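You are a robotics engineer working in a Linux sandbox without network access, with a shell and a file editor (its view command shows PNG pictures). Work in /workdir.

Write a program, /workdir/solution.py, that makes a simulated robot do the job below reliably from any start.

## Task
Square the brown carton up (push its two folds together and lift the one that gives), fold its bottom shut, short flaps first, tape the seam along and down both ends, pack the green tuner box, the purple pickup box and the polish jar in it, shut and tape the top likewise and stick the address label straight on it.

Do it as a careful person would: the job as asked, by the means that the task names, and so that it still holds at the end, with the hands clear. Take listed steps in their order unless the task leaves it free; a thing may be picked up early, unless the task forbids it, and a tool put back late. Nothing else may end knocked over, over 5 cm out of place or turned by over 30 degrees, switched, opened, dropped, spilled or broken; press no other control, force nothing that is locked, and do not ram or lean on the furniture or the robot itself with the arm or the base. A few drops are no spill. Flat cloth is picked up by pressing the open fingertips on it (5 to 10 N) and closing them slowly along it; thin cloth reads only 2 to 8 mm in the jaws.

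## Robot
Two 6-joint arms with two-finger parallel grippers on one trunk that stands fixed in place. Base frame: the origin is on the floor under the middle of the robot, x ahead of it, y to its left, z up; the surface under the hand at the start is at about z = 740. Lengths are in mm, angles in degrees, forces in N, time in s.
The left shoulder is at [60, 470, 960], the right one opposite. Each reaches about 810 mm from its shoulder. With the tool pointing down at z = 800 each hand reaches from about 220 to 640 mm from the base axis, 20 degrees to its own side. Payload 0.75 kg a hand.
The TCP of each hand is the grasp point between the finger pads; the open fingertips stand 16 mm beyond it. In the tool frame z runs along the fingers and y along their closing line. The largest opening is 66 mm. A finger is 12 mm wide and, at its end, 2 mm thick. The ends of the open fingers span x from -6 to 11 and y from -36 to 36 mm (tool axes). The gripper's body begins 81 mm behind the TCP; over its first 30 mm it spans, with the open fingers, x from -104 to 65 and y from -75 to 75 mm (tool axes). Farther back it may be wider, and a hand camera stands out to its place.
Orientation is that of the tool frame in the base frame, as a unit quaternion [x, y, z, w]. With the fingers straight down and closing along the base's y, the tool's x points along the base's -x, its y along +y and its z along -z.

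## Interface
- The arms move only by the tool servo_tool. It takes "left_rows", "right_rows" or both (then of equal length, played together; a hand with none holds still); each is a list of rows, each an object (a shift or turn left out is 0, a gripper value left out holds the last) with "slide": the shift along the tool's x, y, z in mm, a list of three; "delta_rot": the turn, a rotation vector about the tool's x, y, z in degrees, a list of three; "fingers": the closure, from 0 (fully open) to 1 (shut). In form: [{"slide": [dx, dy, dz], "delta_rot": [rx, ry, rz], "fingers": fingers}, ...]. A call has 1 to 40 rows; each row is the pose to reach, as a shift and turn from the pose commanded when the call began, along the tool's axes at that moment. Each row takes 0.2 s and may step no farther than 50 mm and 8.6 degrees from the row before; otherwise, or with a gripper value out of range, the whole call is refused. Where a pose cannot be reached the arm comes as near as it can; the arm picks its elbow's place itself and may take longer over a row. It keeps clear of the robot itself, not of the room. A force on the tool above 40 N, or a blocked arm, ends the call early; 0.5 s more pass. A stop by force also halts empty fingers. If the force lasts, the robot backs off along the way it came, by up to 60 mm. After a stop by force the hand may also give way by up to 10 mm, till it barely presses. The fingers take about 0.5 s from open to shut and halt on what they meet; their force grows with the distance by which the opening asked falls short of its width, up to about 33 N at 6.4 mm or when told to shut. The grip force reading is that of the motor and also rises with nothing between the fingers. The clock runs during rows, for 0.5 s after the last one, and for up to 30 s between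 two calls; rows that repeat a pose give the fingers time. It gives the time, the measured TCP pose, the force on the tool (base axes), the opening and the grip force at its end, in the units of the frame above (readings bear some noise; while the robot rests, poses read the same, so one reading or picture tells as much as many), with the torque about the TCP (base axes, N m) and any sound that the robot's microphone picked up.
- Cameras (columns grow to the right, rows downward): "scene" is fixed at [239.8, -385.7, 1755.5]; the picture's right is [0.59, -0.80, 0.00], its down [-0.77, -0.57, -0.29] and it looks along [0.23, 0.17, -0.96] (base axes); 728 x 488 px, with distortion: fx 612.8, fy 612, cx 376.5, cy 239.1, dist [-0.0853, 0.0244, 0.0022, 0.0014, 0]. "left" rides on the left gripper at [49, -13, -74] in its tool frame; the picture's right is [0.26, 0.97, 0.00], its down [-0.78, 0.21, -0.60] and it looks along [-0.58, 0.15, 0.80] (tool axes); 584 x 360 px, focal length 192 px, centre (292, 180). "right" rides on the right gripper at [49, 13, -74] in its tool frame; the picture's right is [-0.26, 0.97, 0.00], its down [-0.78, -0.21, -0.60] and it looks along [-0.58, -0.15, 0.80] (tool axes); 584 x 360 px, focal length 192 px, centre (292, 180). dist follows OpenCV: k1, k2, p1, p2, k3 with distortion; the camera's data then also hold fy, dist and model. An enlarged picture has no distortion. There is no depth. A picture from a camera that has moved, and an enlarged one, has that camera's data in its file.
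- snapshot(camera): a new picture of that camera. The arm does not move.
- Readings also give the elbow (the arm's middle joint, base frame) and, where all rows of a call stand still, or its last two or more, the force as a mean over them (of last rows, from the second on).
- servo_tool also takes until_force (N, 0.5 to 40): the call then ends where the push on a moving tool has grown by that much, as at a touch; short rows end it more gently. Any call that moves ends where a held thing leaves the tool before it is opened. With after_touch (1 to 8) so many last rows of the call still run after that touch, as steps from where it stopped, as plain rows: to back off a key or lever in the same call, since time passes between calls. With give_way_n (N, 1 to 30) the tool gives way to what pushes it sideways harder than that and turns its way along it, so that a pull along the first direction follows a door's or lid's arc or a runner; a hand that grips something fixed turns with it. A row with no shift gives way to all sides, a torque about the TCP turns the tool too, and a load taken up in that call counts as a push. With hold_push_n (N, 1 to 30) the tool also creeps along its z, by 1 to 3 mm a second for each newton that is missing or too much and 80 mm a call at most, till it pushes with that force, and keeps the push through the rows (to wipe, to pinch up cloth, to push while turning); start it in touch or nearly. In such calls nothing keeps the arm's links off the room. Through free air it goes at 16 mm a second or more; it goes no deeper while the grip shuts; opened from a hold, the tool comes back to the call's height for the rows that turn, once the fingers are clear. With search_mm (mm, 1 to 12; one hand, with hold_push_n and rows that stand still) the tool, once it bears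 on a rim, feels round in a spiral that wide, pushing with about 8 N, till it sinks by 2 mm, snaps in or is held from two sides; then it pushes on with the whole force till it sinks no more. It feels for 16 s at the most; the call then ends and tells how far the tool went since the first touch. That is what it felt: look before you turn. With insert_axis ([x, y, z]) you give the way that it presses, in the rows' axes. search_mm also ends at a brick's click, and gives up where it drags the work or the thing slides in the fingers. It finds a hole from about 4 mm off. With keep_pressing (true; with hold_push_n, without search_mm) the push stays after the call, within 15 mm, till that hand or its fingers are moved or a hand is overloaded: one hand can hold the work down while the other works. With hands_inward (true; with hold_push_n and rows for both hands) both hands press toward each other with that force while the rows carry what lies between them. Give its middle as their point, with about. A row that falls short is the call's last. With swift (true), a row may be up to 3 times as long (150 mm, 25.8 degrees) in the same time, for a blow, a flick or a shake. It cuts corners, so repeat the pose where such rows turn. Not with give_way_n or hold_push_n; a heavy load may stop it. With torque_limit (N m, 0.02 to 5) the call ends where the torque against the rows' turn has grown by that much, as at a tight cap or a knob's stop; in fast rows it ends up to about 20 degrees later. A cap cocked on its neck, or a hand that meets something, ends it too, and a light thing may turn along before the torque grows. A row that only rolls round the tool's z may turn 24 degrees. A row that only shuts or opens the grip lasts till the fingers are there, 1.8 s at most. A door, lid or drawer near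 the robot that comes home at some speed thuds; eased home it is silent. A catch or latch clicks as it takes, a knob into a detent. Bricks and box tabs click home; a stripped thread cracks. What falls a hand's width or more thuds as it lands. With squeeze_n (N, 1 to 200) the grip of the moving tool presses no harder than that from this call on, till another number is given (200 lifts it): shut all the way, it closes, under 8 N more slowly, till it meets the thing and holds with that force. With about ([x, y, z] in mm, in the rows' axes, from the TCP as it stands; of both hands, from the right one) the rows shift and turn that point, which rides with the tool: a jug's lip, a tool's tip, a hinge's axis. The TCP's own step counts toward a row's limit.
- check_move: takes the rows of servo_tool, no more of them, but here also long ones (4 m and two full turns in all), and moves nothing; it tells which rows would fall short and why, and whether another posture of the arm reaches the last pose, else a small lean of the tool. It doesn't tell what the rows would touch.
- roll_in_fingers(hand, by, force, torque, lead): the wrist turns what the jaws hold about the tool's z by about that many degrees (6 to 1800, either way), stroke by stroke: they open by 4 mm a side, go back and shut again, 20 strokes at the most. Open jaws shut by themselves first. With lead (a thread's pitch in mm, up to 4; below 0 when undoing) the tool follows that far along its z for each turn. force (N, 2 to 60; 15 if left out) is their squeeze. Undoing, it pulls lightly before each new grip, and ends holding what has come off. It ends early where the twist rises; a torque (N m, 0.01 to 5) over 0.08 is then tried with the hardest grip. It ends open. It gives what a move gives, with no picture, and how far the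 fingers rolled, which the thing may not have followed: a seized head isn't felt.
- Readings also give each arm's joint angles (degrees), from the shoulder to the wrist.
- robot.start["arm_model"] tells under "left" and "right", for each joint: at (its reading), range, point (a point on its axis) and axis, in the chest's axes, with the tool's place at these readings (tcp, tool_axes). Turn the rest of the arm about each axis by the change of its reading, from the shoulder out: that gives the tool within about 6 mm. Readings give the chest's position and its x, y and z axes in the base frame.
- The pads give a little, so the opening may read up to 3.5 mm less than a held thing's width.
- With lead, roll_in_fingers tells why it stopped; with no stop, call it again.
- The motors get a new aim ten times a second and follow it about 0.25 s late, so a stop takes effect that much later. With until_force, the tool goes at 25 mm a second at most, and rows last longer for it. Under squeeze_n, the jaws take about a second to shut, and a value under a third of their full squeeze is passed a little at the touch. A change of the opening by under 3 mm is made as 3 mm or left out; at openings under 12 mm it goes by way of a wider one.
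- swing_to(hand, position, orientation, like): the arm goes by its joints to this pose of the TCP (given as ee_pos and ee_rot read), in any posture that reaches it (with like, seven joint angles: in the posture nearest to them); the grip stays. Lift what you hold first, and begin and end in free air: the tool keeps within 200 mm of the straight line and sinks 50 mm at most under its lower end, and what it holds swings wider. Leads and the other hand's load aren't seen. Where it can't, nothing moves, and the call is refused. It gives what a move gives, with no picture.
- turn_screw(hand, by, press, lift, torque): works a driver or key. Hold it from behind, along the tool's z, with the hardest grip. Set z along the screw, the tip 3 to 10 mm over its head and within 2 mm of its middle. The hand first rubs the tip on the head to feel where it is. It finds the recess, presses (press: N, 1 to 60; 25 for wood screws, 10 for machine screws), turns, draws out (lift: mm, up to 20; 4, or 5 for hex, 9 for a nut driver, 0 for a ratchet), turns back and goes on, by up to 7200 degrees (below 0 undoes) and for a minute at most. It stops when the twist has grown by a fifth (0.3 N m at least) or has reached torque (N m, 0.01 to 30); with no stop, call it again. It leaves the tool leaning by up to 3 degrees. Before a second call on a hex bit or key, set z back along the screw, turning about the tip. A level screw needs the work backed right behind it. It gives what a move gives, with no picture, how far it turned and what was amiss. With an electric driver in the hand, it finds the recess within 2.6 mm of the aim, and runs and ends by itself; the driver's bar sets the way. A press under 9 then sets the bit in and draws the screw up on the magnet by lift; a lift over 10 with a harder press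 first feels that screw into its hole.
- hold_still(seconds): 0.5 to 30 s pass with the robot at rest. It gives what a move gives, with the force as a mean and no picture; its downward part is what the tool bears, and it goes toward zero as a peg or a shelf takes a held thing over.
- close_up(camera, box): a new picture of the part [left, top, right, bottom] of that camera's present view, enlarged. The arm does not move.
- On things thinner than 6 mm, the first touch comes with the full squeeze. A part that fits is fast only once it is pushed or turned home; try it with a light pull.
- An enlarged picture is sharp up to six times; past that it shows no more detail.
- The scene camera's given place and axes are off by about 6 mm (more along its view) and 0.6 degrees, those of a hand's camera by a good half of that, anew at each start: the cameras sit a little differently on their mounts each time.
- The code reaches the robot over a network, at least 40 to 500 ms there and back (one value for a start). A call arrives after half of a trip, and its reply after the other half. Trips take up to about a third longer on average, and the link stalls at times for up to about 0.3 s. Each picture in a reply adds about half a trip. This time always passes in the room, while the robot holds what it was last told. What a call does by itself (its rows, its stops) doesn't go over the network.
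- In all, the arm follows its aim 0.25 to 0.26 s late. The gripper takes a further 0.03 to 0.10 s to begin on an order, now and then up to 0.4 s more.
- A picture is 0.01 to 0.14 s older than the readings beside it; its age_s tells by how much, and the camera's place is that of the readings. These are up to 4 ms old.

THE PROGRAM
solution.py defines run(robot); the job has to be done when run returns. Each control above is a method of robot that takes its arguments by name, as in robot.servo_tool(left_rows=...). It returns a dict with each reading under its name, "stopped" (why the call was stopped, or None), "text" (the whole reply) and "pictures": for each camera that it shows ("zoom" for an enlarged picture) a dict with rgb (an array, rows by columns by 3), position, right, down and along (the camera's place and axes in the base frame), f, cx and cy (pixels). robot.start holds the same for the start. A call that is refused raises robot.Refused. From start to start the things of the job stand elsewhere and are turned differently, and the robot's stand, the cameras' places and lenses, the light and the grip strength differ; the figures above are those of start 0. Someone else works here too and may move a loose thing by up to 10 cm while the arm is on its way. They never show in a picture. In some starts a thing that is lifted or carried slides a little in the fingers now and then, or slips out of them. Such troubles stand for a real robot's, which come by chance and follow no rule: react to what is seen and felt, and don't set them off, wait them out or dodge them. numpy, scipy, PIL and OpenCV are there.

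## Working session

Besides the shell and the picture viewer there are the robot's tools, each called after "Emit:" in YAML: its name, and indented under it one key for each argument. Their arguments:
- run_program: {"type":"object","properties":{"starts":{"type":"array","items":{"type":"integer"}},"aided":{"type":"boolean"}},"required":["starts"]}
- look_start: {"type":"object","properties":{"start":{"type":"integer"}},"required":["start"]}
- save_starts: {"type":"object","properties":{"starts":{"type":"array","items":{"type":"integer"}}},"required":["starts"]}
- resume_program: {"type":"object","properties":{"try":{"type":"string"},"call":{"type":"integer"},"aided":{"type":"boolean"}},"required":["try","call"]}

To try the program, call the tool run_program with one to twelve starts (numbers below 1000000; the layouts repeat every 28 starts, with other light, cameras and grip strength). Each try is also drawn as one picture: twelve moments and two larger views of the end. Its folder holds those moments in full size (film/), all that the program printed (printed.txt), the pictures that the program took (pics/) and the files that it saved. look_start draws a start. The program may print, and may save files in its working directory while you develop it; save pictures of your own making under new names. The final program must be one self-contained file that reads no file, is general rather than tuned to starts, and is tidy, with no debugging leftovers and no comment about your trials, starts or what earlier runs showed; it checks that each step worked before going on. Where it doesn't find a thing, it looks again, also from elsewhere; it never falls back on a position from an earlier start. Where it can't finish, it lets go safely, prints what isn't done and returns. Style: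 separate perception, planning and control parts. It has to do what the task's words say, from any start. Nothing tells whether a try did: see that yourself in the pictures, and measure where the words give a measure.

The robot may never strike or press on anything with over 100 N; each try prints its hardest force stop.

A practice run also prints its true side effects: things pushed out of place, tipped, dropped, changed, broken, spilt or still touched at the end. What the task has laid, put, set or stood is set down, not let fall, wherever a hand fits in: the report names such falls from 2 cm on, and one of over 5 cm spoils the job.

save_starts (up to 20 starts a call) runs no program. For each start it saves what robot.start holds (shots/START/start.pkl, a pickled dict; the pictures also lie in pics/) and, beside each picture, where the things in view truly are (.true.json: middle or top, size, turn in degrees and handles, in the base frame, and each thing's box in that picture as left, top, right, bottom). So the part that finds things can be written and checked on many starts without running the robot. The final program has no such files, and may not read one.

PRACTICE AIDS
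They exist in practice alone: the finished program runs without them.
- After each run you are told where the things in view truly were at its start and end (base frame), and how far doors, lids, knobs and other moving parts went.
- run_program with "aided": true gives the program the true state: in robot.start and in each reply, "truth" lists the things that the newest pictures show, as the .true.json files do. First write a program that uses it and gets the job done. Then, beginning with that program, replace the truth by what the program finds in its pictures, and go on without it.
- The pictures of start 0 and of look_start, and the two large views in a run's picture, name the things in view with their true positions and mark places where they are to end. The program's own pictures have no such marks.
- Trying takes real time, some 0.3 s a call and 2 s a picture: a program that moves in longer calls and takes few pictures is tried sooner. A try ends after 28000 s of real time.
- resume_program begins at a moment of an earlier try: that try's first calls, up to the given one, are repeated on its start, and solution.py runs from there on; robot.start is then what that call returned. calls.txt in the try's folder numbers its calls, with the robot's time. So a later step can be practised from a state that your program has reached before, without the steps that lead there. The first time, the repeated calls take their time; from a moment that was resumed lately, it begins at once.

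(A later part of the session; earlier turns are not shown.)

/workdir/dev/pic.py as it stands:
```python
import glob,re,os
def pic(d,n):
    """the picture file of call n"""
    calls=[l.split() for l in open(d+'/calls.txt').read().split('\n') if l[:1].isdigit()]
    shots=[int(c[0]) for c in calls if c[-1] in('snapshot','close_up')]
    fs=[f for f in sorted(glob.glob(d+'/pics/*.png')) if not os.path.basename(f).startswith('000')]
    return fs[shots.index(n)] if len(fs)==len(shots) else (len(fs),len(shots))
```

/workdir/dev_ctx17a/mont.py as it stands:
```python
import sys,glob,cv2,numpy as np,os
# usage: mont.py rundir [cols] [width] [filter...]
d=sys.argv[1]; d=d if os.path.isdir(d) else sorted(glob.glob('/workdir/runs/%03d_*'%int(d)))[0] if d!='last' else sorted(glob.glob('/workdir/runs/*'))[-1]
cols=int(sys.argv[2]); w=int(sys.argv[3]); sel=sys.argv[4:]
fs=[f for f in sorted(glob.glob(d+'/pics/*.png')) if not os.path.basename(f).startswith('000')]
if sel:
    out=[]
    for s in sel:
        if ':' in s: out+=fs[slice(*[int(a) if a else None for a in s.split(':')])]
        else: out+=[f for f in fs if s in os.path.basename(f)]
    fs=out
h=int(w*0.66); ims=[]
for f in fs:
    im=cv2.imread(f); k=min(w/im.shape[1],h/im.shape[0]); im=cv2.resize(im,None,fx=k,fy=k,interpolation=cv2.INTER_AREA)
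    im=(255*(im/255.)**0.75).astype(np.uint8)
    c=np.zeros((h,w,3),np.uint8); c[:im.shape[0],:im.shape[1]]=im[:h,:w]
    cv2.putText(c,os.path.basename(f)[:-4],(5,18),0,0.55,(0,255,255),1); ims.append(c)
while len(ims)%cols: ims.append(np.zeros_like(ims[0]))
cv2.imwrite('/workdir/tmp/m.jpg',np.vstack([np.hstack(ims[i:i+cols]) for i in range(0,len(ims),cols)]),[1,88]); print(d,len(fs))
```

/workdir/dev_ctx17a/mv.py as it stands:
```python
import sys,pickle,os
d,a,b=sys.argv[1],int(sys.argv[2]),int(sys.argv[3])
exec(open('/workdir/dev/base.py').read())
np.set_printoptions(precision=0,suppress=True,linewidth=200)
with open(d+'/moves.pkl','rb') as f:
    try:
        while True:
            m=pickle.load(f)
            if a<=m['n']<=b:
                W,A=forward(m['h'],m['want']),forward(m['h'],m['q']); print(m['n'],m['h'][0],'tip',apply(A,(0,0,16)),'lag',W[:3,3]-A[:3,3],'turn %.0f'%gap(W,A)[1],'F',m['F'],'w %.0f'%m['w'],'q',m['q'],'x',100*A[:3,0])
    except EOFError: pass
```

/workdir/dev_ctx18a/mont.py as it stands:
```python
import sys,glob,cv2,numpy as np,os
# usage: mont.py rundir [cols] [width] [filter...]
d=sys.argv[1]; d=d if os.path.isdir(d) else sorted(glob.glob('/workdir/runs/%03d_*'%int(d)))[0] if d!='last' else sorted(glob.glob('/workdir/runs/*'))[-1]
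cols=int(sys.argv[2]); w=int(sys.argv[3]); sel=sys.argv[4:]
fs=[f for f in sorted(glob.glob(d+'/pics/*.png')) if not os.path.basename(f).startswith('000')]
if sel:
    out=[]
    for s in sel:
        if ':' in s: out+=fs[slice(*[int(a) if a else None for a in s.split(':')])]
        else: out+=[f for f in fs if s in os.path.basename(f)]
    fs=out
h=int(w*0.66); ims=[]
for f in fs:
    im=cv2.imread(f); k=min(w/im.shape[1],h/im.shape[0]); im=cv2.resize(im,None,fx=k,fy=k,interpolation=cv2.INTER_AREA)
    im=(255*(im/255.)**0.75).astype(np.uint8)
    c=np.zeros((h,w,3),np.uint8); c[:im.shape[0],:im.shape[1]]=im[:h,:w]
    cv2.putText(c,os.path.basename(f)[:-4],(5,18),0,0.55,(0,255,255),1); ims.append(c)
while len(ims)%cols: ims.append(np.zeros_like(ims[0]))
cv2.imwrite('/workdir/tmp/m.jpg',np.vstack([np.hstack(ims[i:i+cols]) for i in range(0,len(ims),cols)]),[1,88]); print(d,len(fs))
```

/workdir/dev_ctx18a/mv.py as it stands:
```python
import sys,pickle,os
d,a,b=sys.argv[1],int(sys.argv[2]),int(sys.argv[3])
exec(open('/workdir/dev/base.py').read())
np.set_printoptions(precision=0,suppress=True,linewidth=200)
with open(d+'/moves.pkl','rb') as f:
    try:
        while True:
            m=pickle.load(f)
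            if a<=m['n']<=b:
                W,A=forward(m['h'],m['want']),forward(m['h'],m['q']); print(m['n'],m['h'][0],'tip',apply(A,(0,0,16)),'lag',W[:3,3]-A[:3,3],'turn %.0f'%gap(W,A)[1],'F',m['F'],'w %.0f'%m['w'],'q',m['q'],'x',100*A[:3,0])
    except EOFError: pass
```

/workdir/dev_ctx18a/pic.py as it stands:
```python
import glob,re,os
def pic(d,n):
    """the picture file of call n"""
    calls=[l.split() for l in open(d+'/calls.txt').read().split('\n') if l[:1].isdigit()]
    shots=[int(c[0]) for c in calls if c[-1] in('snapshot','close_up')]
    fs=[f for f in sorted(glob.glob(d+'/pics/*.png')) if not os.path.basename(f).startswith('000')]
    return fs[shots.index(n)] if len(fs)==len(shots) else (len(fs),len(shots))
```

```bash
cd /workdir; rm -f tmp/z/pics/*; python3 - <<'EOF'
import sys; sys.path.insert(0,'dev')
from pic import *
import cv2
for s,n in ((5,243),(3,206),(11,190)):
    d='runs/093_start%d'%s
    for k,c in ((2,'a'),(1,'b'),(0,'c')):
        im=cv2.imread(pic(d,n-k))
        im=im[30:290,100:490] if k else im[250:488,150:510]
        cv2.imwrite('tmp/z/pics/s%02d%s.png'%(s,c),cv2.resize(im,None,fx=2,fy=2))
EOF
python3 dev/mont.py tmp/z 3 400; python3 dev/mv.py runs/093_start5 221 250 | cut -c1-78
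```

```text
tmp/z 9
221 l tip [429. -84. 925.] lag [ 1. -2.  2.] turn 0 F [ 3. -4. 10.] w 40 q [ 5
223 r tip [ 488. -180.  993.] lag [ 0.  1. -3.] turn 0 F [-4. -1.  0.] w 46 q 
224 r tip [ 487. -180. 1039.] lag [1. 1. 7.] turn 1 F [-3. -2. -2.] w 46 q [ 1
225 l tip [427. -83. 918.] lag [ 2. -2.  8.] turn 1 F [-3.  5.  4.] w 40 q [ 5
226 r tip [ 400. -286. 1058.] lag [0. 1. 1.] turn 0 F [16.  1.  1.] w 0 q [  6
230 r tip [ 401. -287.  966.] lag [ 0.  2. -1.] turn 0 F [ 2. -1.  4.] w 0 q [
231 r tip [ 398. -288.  918.] lag [3. 3. 2.] turn 0 F [ 1. -0.  9.] w 0 q [  6
236 l tip [428. -86. 919.] lag [ 2. -0.  7.] turn 0 F [ 3. -5.  5.] w 40 q [ 5
237 l tip [423. -84. 930.] lag [-2. -5.  0.] turn 1 F [-4. 14.  6.] w 23 q [ 6
238 l tip [420. -86. 932.] lag [ 2. -2.  2.] turn 2 F [-5. 16.  6.] w 6 q [ 71
239 r tip [ 434. -326.  996.] lag [ 2.  1. -2.] turn 0 F [-14.   1.  -1.] w 0 
240 r tip [ 497. -301.  983.] lag [ 2. -1. -4.] turn 0 F [-15.   3.   2.] w 43
244 r tip [ 482. -250.  968.] lag [ 2. -1. -2.] turn 0 F [15. -0. -4.] w 43 q 
245 r tip [ 482. -250.  969.] lag [ 2. -1. -3.] turn 0 F [14. -1. -1.] w 3 q [
246 l tip [350. -35. 961.] lag [-1. -2. -1.] turn 0 F [  5. -14.  -3.] w 26 q 
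246 r tip [ 480. -251.  967.] lag [ 2. -1. -4.] turn 0 F [ 5.  0. -1.] w 3 q [
247 r tip [ 447. -271.  923.] lag [ 4.  4. 12.] turn 2 F [-13.   0.   4.] w 49
248 r tip [ 447. -271.  923.] lag [ 4.  4. 12.] turn 2 F [-12.  -1.   4.] w 49
249 r tip [ 470. -260.  925.] lag [3. 2. 4.] turn 2 F [12. -2.  4.] w 6 q [ 3.
250 r tip [ 470. -261.  925.] lag [3. 3. 4.] turn 2 F [12. -1.  4.] w 6 q [ 3.
```

View /workdir/tmp/m.jpg

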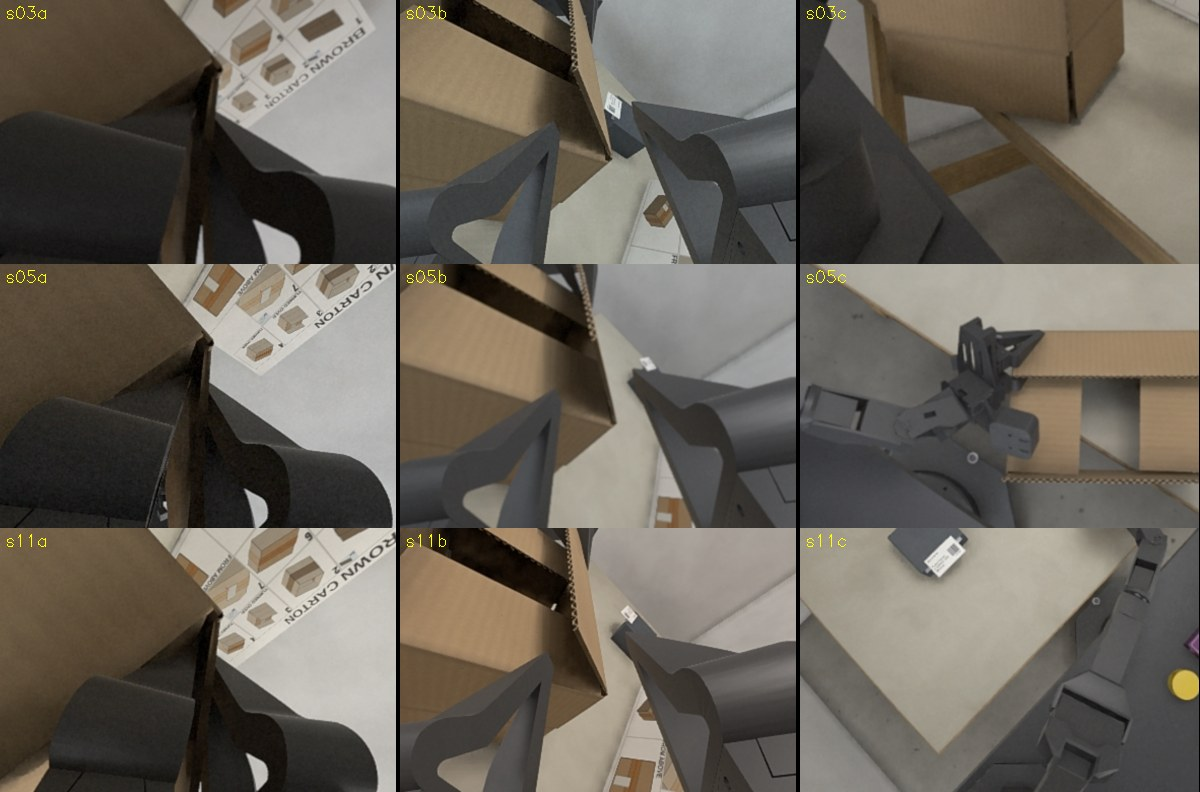

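```bash
cd /workdir; ls; ls runs | tail -15; wc dev/*.py
```

```text
__pycache__
all.sh
dev
dev_ctx16
dev_ctx17a
dev_ctx18a
dev_ctx9
dry.py
final.py
lg.sh
mk.py
mk.sh
names.py
pics
runs
shots
sim.sh
solution.py
start0
tmp
091_start20
091_start44
091_start5
091_start9
092_start12
093_start11
093_start13
093_start14
093_start15
093_start28
093_start3
093_start44
093_start5
093_start7
093_start8
   378   1922  14191 dev/base.py
   253   1157   8617 dev/base_old.py
    26     71   1550 dev/bird.py
    27     88   1311 dev/camerr.py
   171    703  10317 dev/dbg.py
    15     30    621 dev/dry_more.py
    18     33    853 dev/e1.py
     6      9    241 dev/e2.py
    11     29    600 dev/e3.py
    12     31    632 dev/e4.py
    35    101   2038 dev/e5.py
    18     62   1963 dev/e6.py
    23     59   1421 dev/e7.py
    16     62   1285 dev/e8.py
     6     27    385 dev/ed.py
   210   1440  11789 dev/eye.py
   208   1444  10823 dev/find.py
    48    150   3009 dev/fitcam.py
    27    117   1831 dev/fitcam2.py
    32     93   1680 dev/fitj.py
    30    100   1604 dev/fitj2.py
    86    555   3881 dev/geo.py
    20     96   1573 dev/gun0.py
    23     44   1351 dev/gungeo.py
   884   5412  47892 dev/job.py
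    16     76    976 dev/lay.py
    19    105    983 dev/main.py
    19     86   1137 dev/mont.py
    11     22    544 dev/mv.py
     7     39    410 dev/pic.py
   547   4174  27498 dev/plan.py
    10     30    617 dev/plat.py
     8     32    612 dev/q.py
   185   1026   7201 dev/shape.py
   104    382   6698 dev/sq.py
    14     84    987 dev/sum.py
    49    181   2907 dev/t1.py
    37    141   1914 dev/t10.py
    30    121   1771 dev/t2.py
    26     94   1590 dev/t3.py
    13     58   1028 dev/t4.py
    21     84   1245 dev/t5.py
    20     88   1178 dev/t6.py
    13     39    659 dev/t7.py
    22     49   1202 dev/t8.py
    39    125   2177 dev/t9.py
    13     40    719 dev/viewcal.py
     9     17    229 dev/x.py
     7     14    316 dev/x2.py
  3822  20942 196056 total
```

```bash
cd /workdir; cat dev/job.py | sed -n 1,520p
```

```text
OVERVIEWS = {'left': [((440, 150), -30, 65, 480), ((430, -230), -75, 48, 600), ((430, -230), -50, 45, 520, -50),
                      ((430, -230), -100, 42, 570, 40), ((430, -230), -75, 45, 520, 150), ((430, -120), -50, 65, 480, -110)],
             'right': [((430, -230), 20, 60, 520), ((430, -230), 75, 45, 520), ((430, -230), -15, 48, 480, -20),
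                       ((430, -230), 40, 75, 470, -60), ((430, -230), 50, 52, 470, 140), ((440, -560), -10, 65, 480)]}
REGIONS = {'flat carton': ((430, -140), (200, 220)), 'tape gun': ((480, -570), (220, 260)), 'label feeder': ((570, 110), (220, 230)),
           'leaflet': ((690, -170), (150, 220))}
TRIES = 5
SQUEEZE = 13.0
STORE = ((10, -82), (10, 0), (10, 82))


class Job:
    """The steps of the job, and what is known between them."""

    def __init__(self, robot):
        self.rig = Rig(robot)
        self.sight = Sight(self.rig)
        self.things = dict(things_of_the_job(), carton=Carton())
        self.fixed = [Block(pose((600, 0, 780)), (900, 2400, 100)), Block(pose((760, -150, 880)), (400, 700, 280))]
        self.held, self.taken, self.lost = dict.fromkeys(HANDS), dict.fromkeys(HANDS), None
        self.busy, self.views, self.flaws, self.on_gun = [], [], [], GUN_GRASP

    @property
    def carton(self):
        return self.things['carton']

    def blocks(self, *without):
        return self.fixed + [b for name, t in self.things.items() if t.values is not None and name not in without for b in t.blocks]

    def travel(self, hand, T, fingers=None, then=(), without=()):
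        """Takes a hand round the obstacles to a pose from which it can go on through the poses in then."""
        rig, other = self.rig, HANDS[hand == 'left']
        path = [T] + route(T, then, 60, 15)
        flip = int(min(ease(hand, path, 1), 12) > min(ease(hand, path, 0), 12) + 2)
        qs = postures(hand, T) or postures(hand, shifted(T, 60 * direction(bearing(hand, T[:3, 3]) + 180))) or [rig.arm[hand].want] * 2
        q, arm = nearest(hand, T, qs[flip]), rig.arm[hand]
        blocks = self.blocks(*without) + arm_blocks(other, rig.arm[other].q)
        for attempt in range(3):
            way = way_round(hand, arm.want, q, blocks, self.held[hand], attempt)
            stop = rig.drive({hand: way}, None if fingers is None else {hand: fingers}, push={hand: np.zeros(3)})['stopped']
            if not stop and not (arm.in_step and np.linalg.norm(arm.lag) < 14):
                rig.swing(hand, q)
            if np.abs(arm.q - q).max() < 12:
                return
            arm.stay()
            if stop and 'left the tool' in stop:
                self.lost = arm.at[:3, 3]
            else:
                rig.move(hand, shifted(arm.goal, 40 * Z))
        raise Trouble('the %s arm does not get through' % hand)

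    def holds(self, hand, width):
        return max(width - 6, 0.8) < self.rig.arm[hand].width < width + 4

    def carry(self, hand, thing, width, T, then):
        """Takes a held thing to a pose and tells whether it got there; else finds where it has fallen."""
        self.lost = self.rig.at(hand)[:3, 3]
        self.travel(hand, T, then=then, without=[thing.name])
        if self.holds(hand, width):
            return True
        self.release(hand, 0)
        thing.z = SHELF if PLATFORM.distance(vec(*self.lost[:2], SHELF)) < 1 else TABLE
        self.look_for(hand, thing, self.lost[:2], 160)
        return False

    def look_at(self, hand, point, distance=330.0, turn=0.0):
        """A picture of a point, from as steeply above as the arm can."""
        blocks = self.blocks()
        options = [(looking(hand, point, bearing(hand, point) + turn + t, down, d), abs(down - 62) / 60 + abs(t) / 90 + (d - distance) / 400)
                   for t in (0, -20, 20) for down in (75, 62, 50, 40) for d in distance + vec(0, 70, 150, 250)]
        T, _ = best(options, lambda o: o[1] + strain(hand, o[:1]) + shortfall(clearance(o[:1], blocks), 40, 30), 'look')
        self.travel(hand, T)
        return self.sight.view(hand)

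    def look_for(self, hand, thing, middle, reach):
        """Looks for a thing from several sides."""
        views = []
        for turn, distance in ((0, 380), (35, 420), (-35, 420), (0, 520)):
            views += [self.look_at(hand, (*middle, thing.z), distance, turn)]
            if locate(views[-1:], thing, middle, reach) or locate(views + [self.sight.view('scene')], thing, middle, reach):
                return
        raise Trouble('the %s is not to be seen' % thing.name)

    def survey(self):
        """Finds the things, and with them how far the arms' readings are off."""
        views, carton = [], self.things['flat carton']
        for i in range(len(OVERVIEWS['left'])):
            for hand in HANDS:
                point, *way = OVERVIEWS[hand][i]
                self.travel(hand, looking(hand, (*point, TABLE), *way), fingers=float(i not in (0, 5)))
            views += [self.sight.view(camera) for camera in HANDS + ('scene',) * (i in (0, 5))]
        open_views = views[:2] + views[-3:-1]
        carton.values, _ = search(views, carton, *REGIONS[carton.name])
        if self.sight.calibrate([carton], views, open_views, (40, 30, 24, 16, 10, 6, 4)) < 0.6:
            raise Trouble('the flat carton is not to be seen')
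        regions = {name: REGIONS.get(name, ((410, 130), (220, 260))) for name in ('tape gun', 'label feeder', *ITEMS)}
        found = [self.things[name] for name, region in regions.items() if locate(views, self.things[name], *region)]
        self.sight.calibrate([carton] + found, views, open_views, (6, 4, 3, 3))
        for name, region in regions.items():
            if self.things[name].values is None:
                self.look_for('right' if name == 'tape gun' else 'left', self.things[name], *region)
        locate_leaflet(views, self.things['leaflet'], *REGIONS['leaflet'])
        self.fixed = []
        self.things['carton'], carton.values = lying(carton.frame, 2.0), None

    def pick(self, hand, thing, options):
        """Takes up a thing that is to be packed, by one of the options, which begin with a grasp and its cost; gives that option."""
        rig = self.rig
        for _ in range(6):
            blocks = self.blocks(thing.name)
            before = thing.frame
            option = best(options, lambda g: pick_cost(hand, before @ g[0], blocks) + g[1], 'reach the ' + thing.name, 8)
            grasp = option[0]
            self.travel(hand, above(before @ grasp), 0, [before @ grasp])
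            if not locate([self.sight.view(hand)], thing, thing.values[:2], 25):
                self.look_for(hand, thing, thing.values[:2], 150)
                continue
            if len(thing.turns) > 1:
                thing.values[2] = heading(before[:, 0]) + wrapped(thing.values[2] - heading(before[:, 0]), 180)
            if gap(before, thing.frame)[0] > 20 or gap(before, thing.frame)[1] > 15:
                continue
            T = thing.frame @ grasp
            rig.move(hand, above(T, 45), mm=20)
            rig.move(hand, T, mm=12)
            if not rig.reply['stopped'] and rig.arm[hand].lag[2] > -8:
                rig.grip(hand, 1)
                self.held[hand], self.taken[hand] = apply(inv(grasp), item_points(thing.name)), T
                rig.move(hand, *way_up(hand, T, self.held[hand], blocks), mm=15)
                if self.holds(hand, ITEMS[thing.name][1]):
                    return option
                rig.move(hand, T, mm=15)
                self.release(hand, 0)
            rig.move(hand, above(T))
        raise Trouble('the %s could not be taken up' % thing.name)

    def release(self, hand, closure):
        arm = self.rig.arm[hand]
        arm.load, arm.point, self.held[hand], self.taken[hand] = [], vec(0, 0, 16), None, None
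        self.rig.grip(hand, closure)
        arm.bias[:] = 0

    def put(self, hand, T, closure=0.0):
        """Sets the held thing down from above, lets go and lifts the hand."""
        rig, start = self.rig, self.rig.goal(hand)
        rig.trim(hand)
        rig.move(hand, shifted(T, 12 * Z), mm=20)
        rig.move(hand, shifted(T, -2 * Z), mm=5)
        self.release(hand, closure)
        rig.move(hand, shifted(T, max(start[2, 3] - T[2, 3], 60) * Z), mm=15)

    def store(self, thing, spot):
        """Sets a thing on the robot's platform, where both hands reach it."""
        for _ in range(TRIES):
            grasp, _ = self.pick('left', thing, grasps_of(thing.name))
            upright = pose(grasp[:3, 3], jaws_level(grasp[:3, :3]))
            turns = [t - heading(grasp[:3, 1]) for t in (90, 270)]
            turn = best(turns, lambda t: pick_cost('left', place(*spot, t, SHELF) @ upright, [POST]), 'reach the platform')
            T = place(*spot, turn, SHELF) @ upright
            if self.carry('left', thing, ITEMS[thing.name][1], shifted(T, 60 * Z), [T]):
                self.put('left', T)
                thing.values, thing.z = vec(*spot, turn), SHELF
                return
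        raise Trouble('the %s keeps slipping' % thing.name)

    def clear_table(self):
        """Makes room for the carton: the things that are to be packed wait on the platform."""
        waiting = list(ITEMS)
        for spot in STORE:
            room = {name: min(pick_cost('left', self.things[name].frame @ g, self.blocks(name)) + cost for g, cost in grasps_of(name))
                    for name in waiting}
            waiting.sort(key=room.get)
            self.store(self.things[waiting.pop(0)], spot)

    def face(self, hand, azimuth, down):
        """Takes a hand to where its camera sees the carton, as nearly along this way as there is room."""
        middle, blocks = self.carton.frame[:3, 3], self.blocks()
        options = [(looking(hand, middle, azimuth + a, down + b, 500 + c), abs(a) / 50 + abs(b) / 30 + abs(c) / 200)
                   for a in (-30, -15, 0, 15, 30) for b in (-10, 0, 10) for c in (-120, -60, 0, 60)]
        T, _ = best(options, lambda o: o[1] + strain(hand, o[:1]) + shortfall(clearance(o[:1], blocks), 60, 30), 'watch the carton')
        self.travel(hand, T)

    def watch(self, *hands):
        """Takes hands out of the way, to where they see the carton from their own side."""
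        for hand in hands:
            self.face(hand, -80 * SIDE[hand], 42)

    def see_carton(self, flaps=3.0, others=()):
        """Finds the carton anew, and tells whether it is where it was thought to be; others are what else it may be like."""
        before, free = self.carton, [h for h in HANDS if h not in self.busy]
        for attempt in range(3):
            if attempt == 1:
                self.watch(*free)
            views = [self.look_at(h, before.frame[:3, 3], 450) if attempt == 2 and h in free else self.sight.view(h) for h in HANDS]
            views += [self.sight.view('scene')]
            carton, agreement = fit_carton(views, before, flaps)
            if agreement < 0.7:
                guess = max((search_carton(views, c, 144, 35) for c in (before, *others)), key=lambda c: brown_area(views, c))
                carton, agreement = max([(carton, agreement), fit_carton(views, guess, flaps)], key=lambda pair: pair[1])
            if agreement > 0.55:
                self.things['carton'], self.views = carton, views
                shift, turn = gap(carton.frame, before.frame)
                return attempt == 0 and shift < 20 and turn < 10
        raise Trouble('the carton is not to be seen')

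    def follow_carton(self, *hiding):
        """Sees how far the carton has given way to the hands, which stay on it."""
        views = [self.sight.view(camera) for camera in HANDS + ('scene',)]
        for view in views:
            view.hide(hiding)
        carton, agreement = fit_carton(views, self.carton, 8.0 if self.carton.values[4:].min() < 80 else 2.0)
        if agreement > 0.6:
            self.carton.values[:4] = carton.values[:4]

    def slide(self, F, point):
        """Presses on a point of the carton and slides it to a place; tells whether it is seen there."""
        rig, here = self.rig, self.carton.base
        grasps = [pose(np.add(point, 16 * Z), level(a, 90)) for a in range(0, 360, 30)]
        grasp = best(grasps, lambda g: strain('right', [above(here @ g), here @ g, F @ g]), 'slide the carton')
        self.watch('left')
        self.travel('right', above(here @ grasp), 0, [here @ grasp])
        if self.see_carton():
            rig.move('right', shifted(here @ grasp, 10 * Z), mm=20)
            rig.touch('right', -Z, 24, 3)
            height = rig.goal('right')[2, 3] - (here @ grasp)[2, 3]
            press = -(3 if self.carton.z == Carton.LYING else 8) * Z
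            rig.move('right', shifted(here @ grasp, height * Z), push=press)
            rig.move('right', shifted(F @ grasp, height * Z), mm=8, deg=2)
            rig.move('right', shifted(F @ grasp, height * Z), push=press + 2.5 * unit((F - here)[:3, 3] + 1e-6))
            rig.move('right', shifted(F @ grasp, 20 * Z), above(F @ grasp), push=0 * Z)
            self.carton.values[:3] = (*F[:2, 3], heading(F[:, 0]))
            self.watch('right')
            return self.see_carton()
        return False

    def slide_flat(self):
        """Takes the flat carton to where there is room to open it; tells whether it is there."""
        here = self.carton.base
        F = plan_flat(here, self.blocks('carton'))
        return F is here or self.slide(F, (0, -WIDTH / 2, 10))

    def slide_back(self):
        """Takes the shut carton back to where both hands can work on it, if it has strayed."""
        for _ in range(3):
            F = place(*plan_work(self.carton.z, self.blocks('carton'), self.carton.values[:2]))
            shift, turn = gap(self.carton.base, F)
            if shift < 28 and turn < 12:
                return
            self.slide(F, (0, 0, self.carton.seam[2, 3] + SURFACE - TABLE))

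    def lift_fold(self, force):
        """Pushes the lying carton's folds together, lifts the right one, and bends the corners past square so that they stay."""
        rig, corner = self.rig, self.carton.values[3]
        corner = corner if corner > 7 else 2.0
        ways = squarings(self.carton.base, self.blocks('carton'))
        way, slide = best(ways, ways.get, 'square the carton', 12)
        stop = stop_pose(self.carton.base, *way)
        self.travel('left', shifted(stop, 60 * Z), 1, [stop])
        self.travel('right', notch_pose(self.carton.base, corner, -24, 70), 0)
        if not self.see_carton():
            return
        F, rise = self.carton.base, 0.0
        rig.both(shifted(stop_pose(F, *way), 12 * Z), notch_pose(F, corner, -24, 6), mm=15)
        if not rig.touch('left', -Z, 30, 6):
            raise Trouble('the left hand does not find the table')
        if corner < 7:
            rig.touch('right', -Z, 30, 2.5, 2)
            rise = np.clip(rig.at('right')[2, 3] - notch_pose(F, corner)[2, 3] + 8, -6, 6)
        rig.move('right', notch_pose(F, corner, -24, rise))
        rig.move('right', notch_pose(F, corner, -8, rise), mm=6)
        if rig.touch('right', F[:3, 1], 56, 4):
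            F = F @ pose((0, (rig.at('right') - notch_pose(F, corner))[:3, 3] @ F[:3, 1], 0))

            def lift(*angles):
                return [notch_pose(F, a, np.interp(a, (4, 8, 11, 20, 90), (8, 17, 17, 8, 4)), rise + np.interp(a, (60, 90), (0, -3)))
                        for a in np.arange(*angles)]

            squeeze = np.outer(np.interp(np.arange(30), (0, 5, 12, 29), (0, force, force, 0)), F[:3, 1])
            rig.play({'right': lift(corner + 1, corner + 30.5, 1.0), 'left': [rig.goal('left')]}, push={'right': squeeze, 'left': -squeeze})
            if rig.arm['right'].lag @ F[:3, 1] > 13.5 and corner < 7:
                rig.play({'right': lift(corner + 30, corner, -2.0)})
            elif not rig.play({'right': lift(min(corner + 32, 90), 91, 2.0)})['stopped']:
                self.bend_corners(F, slide, rise - 3)
        rig.move('right', shifted(rig.goal('right'), 70 * Z - 20 * F[:3, 1]), mm=15)
        rig.move('left', shifted(rig.goal('left'), 30 * Z + 10 * F[:3, 1]))

    def bend_corners(self, F, slide, rise):
        """Goes on from the lifted fold, past square and back."""
        rig = self.rig
        rig.move('left', shifted(rig.at('left'), 3 * Z))
        if slide:
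            rig.both(*(shifted(rig.goal(h), -slide * F[:3, 1]) for h in HANDS), mm=8)
            F = F @ pose((0, -slide, 0))
        rig.play({'right': [notch_pose(F, a, 4, rise) for a in (91, 92, 92)]}, push={'right': -8 * Z})
        rig.move('left', shifted(rig.goal('left'), 12 * F[:3, 1] + 20 * Z), mm=15)
        self.things['carton'] = lying(F, 90.0)
        self.watch('left')
        rig.play({'right': [notch_pose(F, a, 4, rise) for a in np.linspace(93, OVERBENT, 16)]}, push={'right': 0 * Z})
        rig.play({'right': [notch_pose(F, a, 4, rise + 5) for a in np.linspace(OVERBENT, 84, 14)]})

    def square_up(self):
        for attempt in range(TRIES + 2):
            if self.carton.values[3] < 12 and not self.slide_flat():
                continue
            self.lift_fold(min(3 + 3 * attempt, 12))
            self.watch('right', 'left')
            self.see_carton(others=[lying(self.carton.base, a) for a in (2, 25, 50, 70, 90)])
            if self.carton.values[3] > 62:
                return
        raise Trouble('the carton would not open')

    def stand_up(self):
        """Takes the squared carton by a short flap and stands it up, its bottom on top."""
        rig = self.rig
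        for _ in range(TRIES):
            hand, (spot, grasp) = 'right', plan_tipping(self.carton.base, self.blocks('carton'))
            W = place(*spot)
            path = tipping_path(self.carton.base, W, grasp)
            self.travel(hand, shifted(path[0], 90 * Z), 0.3, path)
            if not self.see_carton():
                continue
            F, corner = self.carton.base, self.carton.values[3]
            lean = -(grasp[1] + 88.5) / np.tan(np.radians(corner)) * F[:3, 1]
            rig.move(hand, *(shifted(tipping_pose(F, W, 0, grasp, back), lean) for back in (42, 0)), mm=12)
            rig.grip(hand, 1)
            if self.holds(hand, CARD):
                rig.move(hand, tipping_pose(F, W, 0, grasp), mm=6)
                rig.play({hand: [tipping_pose(F, W, a, grasp) for a in np.arange(2.5, 91, 2.5)]})
                self.things['carton'] = Carton((*spot[:2], spot[2] + 6, 82, 0, 0, 0, 0), Carton.BOTTOM_UP)
            rig.grip(hand, 0.3)
            rig.move(hand, *(path[:1] if self.carton.z == Carton.LYING else path[-2:]), mm=12)
            self.watch(hand)
            self.see_carton(others=[lying(blend(F, W, k), 80) for k in (0, 1)])
            if self.carton.z == Carton.BOTTOM_UP:
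                return
        raise Trouble('the carton could not be stood up')

    def take_flap(self, hand, side, plan, start=FROM_ABOVE):
        """A hand comes from start and pinches an upright flap; plan gives the grasp and poses that are to follow. Gives the grasp."""
        rig = self.rig

        def on_it(away):
            H, angle = self.carton.hinge(side), self.carton.values[4 + SIDES.index(side)]
            return shifted(flap_pose(H, grasp, angle, angle), H[:3, :3] @ rot(X, -angle) @ (away * start))

        for _ in range(TRIES):
            grasp, then = plan()
            self.travel(hand, on_it(1), 0.3, then)
            if not self.see_carton():
                continue
            rig.move(hand, on_it(0.7), on_it(0), mm=12)
            rig.grip(hand, 1)
            if self.holds(hand, CARD):
                self.busy.append(hand)
                return grasp
            rig.grip(hand, 0.3)
            rig.move(hand, on_it(1))
        raise Trouble('the %s flap could not be taken' % side)

    def leave_flap(self, hand, way=FROM_ABOVE):
        self.rig.grip(hand, 0.3, push={hand: 0 * Z})
        self.rig.move(hand, shifted(self.rig.goal(hand), way))
        self.busy.remove(hand)

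    def take_right(self, spot, blocks=()):
        """The right hand takes the right flap and slides the carton by it to a spot, where it can fold it; gives the grasp."""
        there = standing(spot, self.carton.z)

        def moved():
            carton = Carton((*spot, *self.carton.values[3:]), self.carton.z)
            carton.values[:2] += 0.7 * (there.hinge('back') - carton.hinge('back'))[:2, 3]
            return carton

        def plan():
            grasp = best(SHORT_GRASPS, lambda g: short_fold_cost(there, g, self.blocks('carton') + list(blocks))
                         + strain('right', [flap_pose(c.hinge('right'), g, 0, 0, height=z) for c, z in ((self.carton, 135), (moved(), 62))]),
                         'fold the right flap', 8)
            return grasp, [flap_pose(c.hinge('right'), grasp, a, a) for c, a in ((moved(), 0), (there, 48))]

        self.watch('left')
        grasp = self.take_flap('right', 'right', plan)
        self.rig.move('right', *(flap_pose(c.hinge('right'), grasp, 0, 0) for c in (self.carton, moved())), mm=6, deg=2)
        self.things['carton'] = moved()
        return grasp

    def spread(self, hand, side, grasp):
        """Bends a pinched long flap outward."""
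        self.turn_flap(hand, self.carton.hinge(side), grasp, SPREADING)
        self.carton.values[4 + SIDES.index(side)] = 0

    def take_front(self):
        def plan():
            grasp = plan_front_pinch(self.carton, self.blocks('carton'))
            return grasp, [flap_pose(self.carton.hinge('front'), grasp, *row) for row in SPREADING[::2]]

        return self.take_flap('right', 'front', plan)

    def pull_square(self, there, grasp, right):
        """The left hand takes the back flap and, against the right one, pulls the corners square."""
        path = back_flap_path(there, grasp)
        self.take_flap('left', 'back', lambda: (grasp, path))
        pull = 3 * there.frame[:3, 0] * (there.z == Carton.BOTTOM_UP)
        self.rig.both(path[0], flap_pose(there.hinge('right'), right, 0, 0), mm=5, deg=2, push={'left': pull, 'right': -pull}, loose=True)
        self.carton.values[:4] = there.values[:4]

    def move_to_work(self):
        for _ in range(TRIES):
            spot = plan_work(self.carton.z, self.blocks('carton'), self.carton.values[:2])
            shift, turn = gap(self.carton.base, place(*spot))
            if shift < 10 and turn < 4:
                return
            self.take_right(spot)
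            self.leave_flap('right')
            if self.see_carton():
                return

    def turn_flap(self, hand, H, grasp, rows, **options):
        """Takes a hand on a flap through rows of flap angle, hand's turn, opening and height; with no opening it pinches."""
        return self.rig.play({hand: [flap_pose(H, grasp, *row) for row in rows]},
                             {hand: [1.0 if row[2] <= CARD else 1 - row[2] / 66 for row in rows]}, loose=True, **options)

    def fold_right(self, grasp):
        """Bends the pinched right flap in, and pushes it on so far that it stays bent."""
        H = self.carton.hinge('right')
        self.turn_flap('right', H, grasp, [(a, a, CARD, 62) for a in np.linspace(0, 48, 9)] + fold_stages(48, SHORT_FOLD), push={'right': 0 * Z})
        self.rig.move('right', *(shifted(flap_pose(H, grasp, 90, 0, 56, 58), z * Z) for z in (0, 115)), mm=20)
        self.busy.remove('right')
        self.carton.values[6] = 50

    def press_down(self, hand, T, force, most, aside=0 * Z):
        """Takes a hand down to a pose against the flaps' spring, pushing as hard as it takes, and then also aside."""
        rig, arm, more = self.rig, self.rig.arm[hand], 0.0
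        rig.move(hand, T, mm=7, push=-force * Z, loose=True)
        while arm.lag[2] < -3.5 and force + more < most:
            more = min(more + 1 - arm.lag[2] / 5, most - force)
            rig.move(hand, T, push=more * aside - (force + more) * Z, loose=True)

    def ease_off(self, hand):
        """Lessens a hand's push where a flap has given way under it."""
        arm = self.rig.arm[hand]
        if arm.lag[2] > 5:
            self.rig.move(hand, arm.goal, push=min(arm.push[2] + arm.lag[2] / 2.5, -3) * Z)

    def pin_right(self, pin):
        """The right hand holds the right flap down, which also keeps the corners square."""
        self.ease_off('left')
        path = pin_path(self.carton, pin)
        self.travel('right', shifted(path[0], 25 * Z), 1, path)
        self.busy.append('right')
        self.follow_carton()
        path = pin_path(self.carton, pin)
        self.rig.move('right', *path[:2], mm=15, push=0 * Z)
        self.press_down('right', path[2], 7, 20)
        self.carton.values[6] = 100
        self.follow_carton()

    def fold_left(self, grasp):
        """The left hand's inner finger bends the left flap in by its top, then pushes it down near its hinge."""
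        rig = self.rig
        self.leave_flap('left')
        self.busy.append('left')
        self.travel('left', shifted(left_push(self.carton.hinge('back'), grasp, -20, 62, 66), 50 * Z), 0, back_flap_path(self.carton, grasp)[1:])
        self.follow_carton()
        H, self.carton.values[4] = self.carton.hinge('back'), 100
        for radius, opening, angles in ((62, 66, np.arange(-20, 66, 5.0)), (39, 40, np.arange(15, 101, 5.0))):
            rig.move('left', left_push(H, grasp, angles[0], 62, 66), mm=15, push=0 * Z)
            rig.move('left', left_push(H, grasp, angles[0], radius, opening), mm=10, fingers=1 - opening / 66)
            forces = [H[:3, :3] @ ry(-a) @ X * -0.7 * crease_torque(a, WIDTH) / radius for a in angles]
            rig.play({'left': [left_push(H, grasp, a, radius, opening) for a in angles]}, push={'left': forces})
        self.press_down('left', left_push(H, grasp, 100), 7.5, 21, self.carton.frame[:3, :3] @ vec(-0.5, -0.4, 0))
        if rig.arm['left'].push[2] < -11:
            rig.move('left', left_push(H, grasp, 100), push=-9 * Z)
        self.ease_off('left')

    def bend_back(self, grasp):
        """The left hand levers the back flap over the short ones, and pinches its foot; gives the hinge that it went by."""
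        rig = self.rig
        for attempt in range(3):
            self.ease_off('left')
            H = self.carton.hinge('back') @ pose(4 * attempt * Z)
            rig.play({'left': [lever_pose(H, grasp, turn) for turn in (0, 0, *np.linspace(0, LEVERED, 5))]}, {'left': 1 - 22 / 66},
                     push={'left': min(rig.arm['left'].push[2], -6) * Z}, loose=True)
            rig.play({'left': [low_pinch(H, grasp, a) for a in (LEVERED, LEVERED, *np.linspace(LEVERED, PINCH_FOLD, 7))]}, {'left': 1},
                     push={'left': -4 * Z}, loose=True)
            if rig.arm['left'].width < 6:
                return H
            rig.move('left', lever_pose(H, grasp, LEVERED), fingers=1 - 22 / 66, loose=True)
            rig.move('left', lever_pose(H, grasp, 0), loose=True)
            self.follow_carton()
        raise Trouble('the back flap does not bend')

    def take_over(self, grasp):
        """The right hand pinches the half bent back flap; gives its hinge."""
        rig = self.rig
        self.carton.values[4:] = 92, 0, 92, 50
        for _ in range(3):
            rig.move('right', high_pinch(self.carton.hinge('back'), grasp, 50, 50) @ pose((0, 0, -55)), fingers=0.35)
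            self.follow_carton()
            H = self.carton.hinge('back')
            rig.move('right', high_pinch(H, grasp, 50, 50) @ pose((0, 0, -45)), high_pinch(H, grasp, 50, 50), mm=12)
            rig.grip('right', 1)
            if self.holds('right', CARD):
                return H
            rig.grip('right', 0.35)
        raise Trouble('the back flap could not be taken over')

    def fold_back(self, low, pin, high):
        """The left hand bends the back flap over the short ones; the right one takes it over from there and presses it flat."""
        rig, lifted = self.rig, pin_path(self.carton, pin)[1]
        held = self.bend_back(low)
        rig.move('right', lifted, shifted(lifted, 30 * Z - 45 * held[:3, 0]), mm=20, push=0 * Z)
        H = self.take_over(high)
        rows = [(10, 0), (18, 0), (26, 0)] + [(26, back) for back in (5, 10, 17, 25, 35, 47, 60)]
        path = [low_pinch(held, low, PINCH_FOLD - 3, *row) for row in rows]
        path += [shifted(path[-1], x * H[:3, 0]) for x in (10, 20, 30, 40)]
        rig.play({'left': path, 'right': [high_pinch(H, high, 54, 54)]}, {'left': [1 - row[0] / 66 for row in rows]},
                 push={'left': np.zeros((len(path), 3)), 'right': -3 * Z}, loose=True)
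        for rows in (FLATTENING + TILTING, SHUTTING):
            self.flatten('right', H, high, rows, 13)
        if rig.arm['right'].lag[2] > 10:
            raise Trouble('the back flap has slipped away')
```

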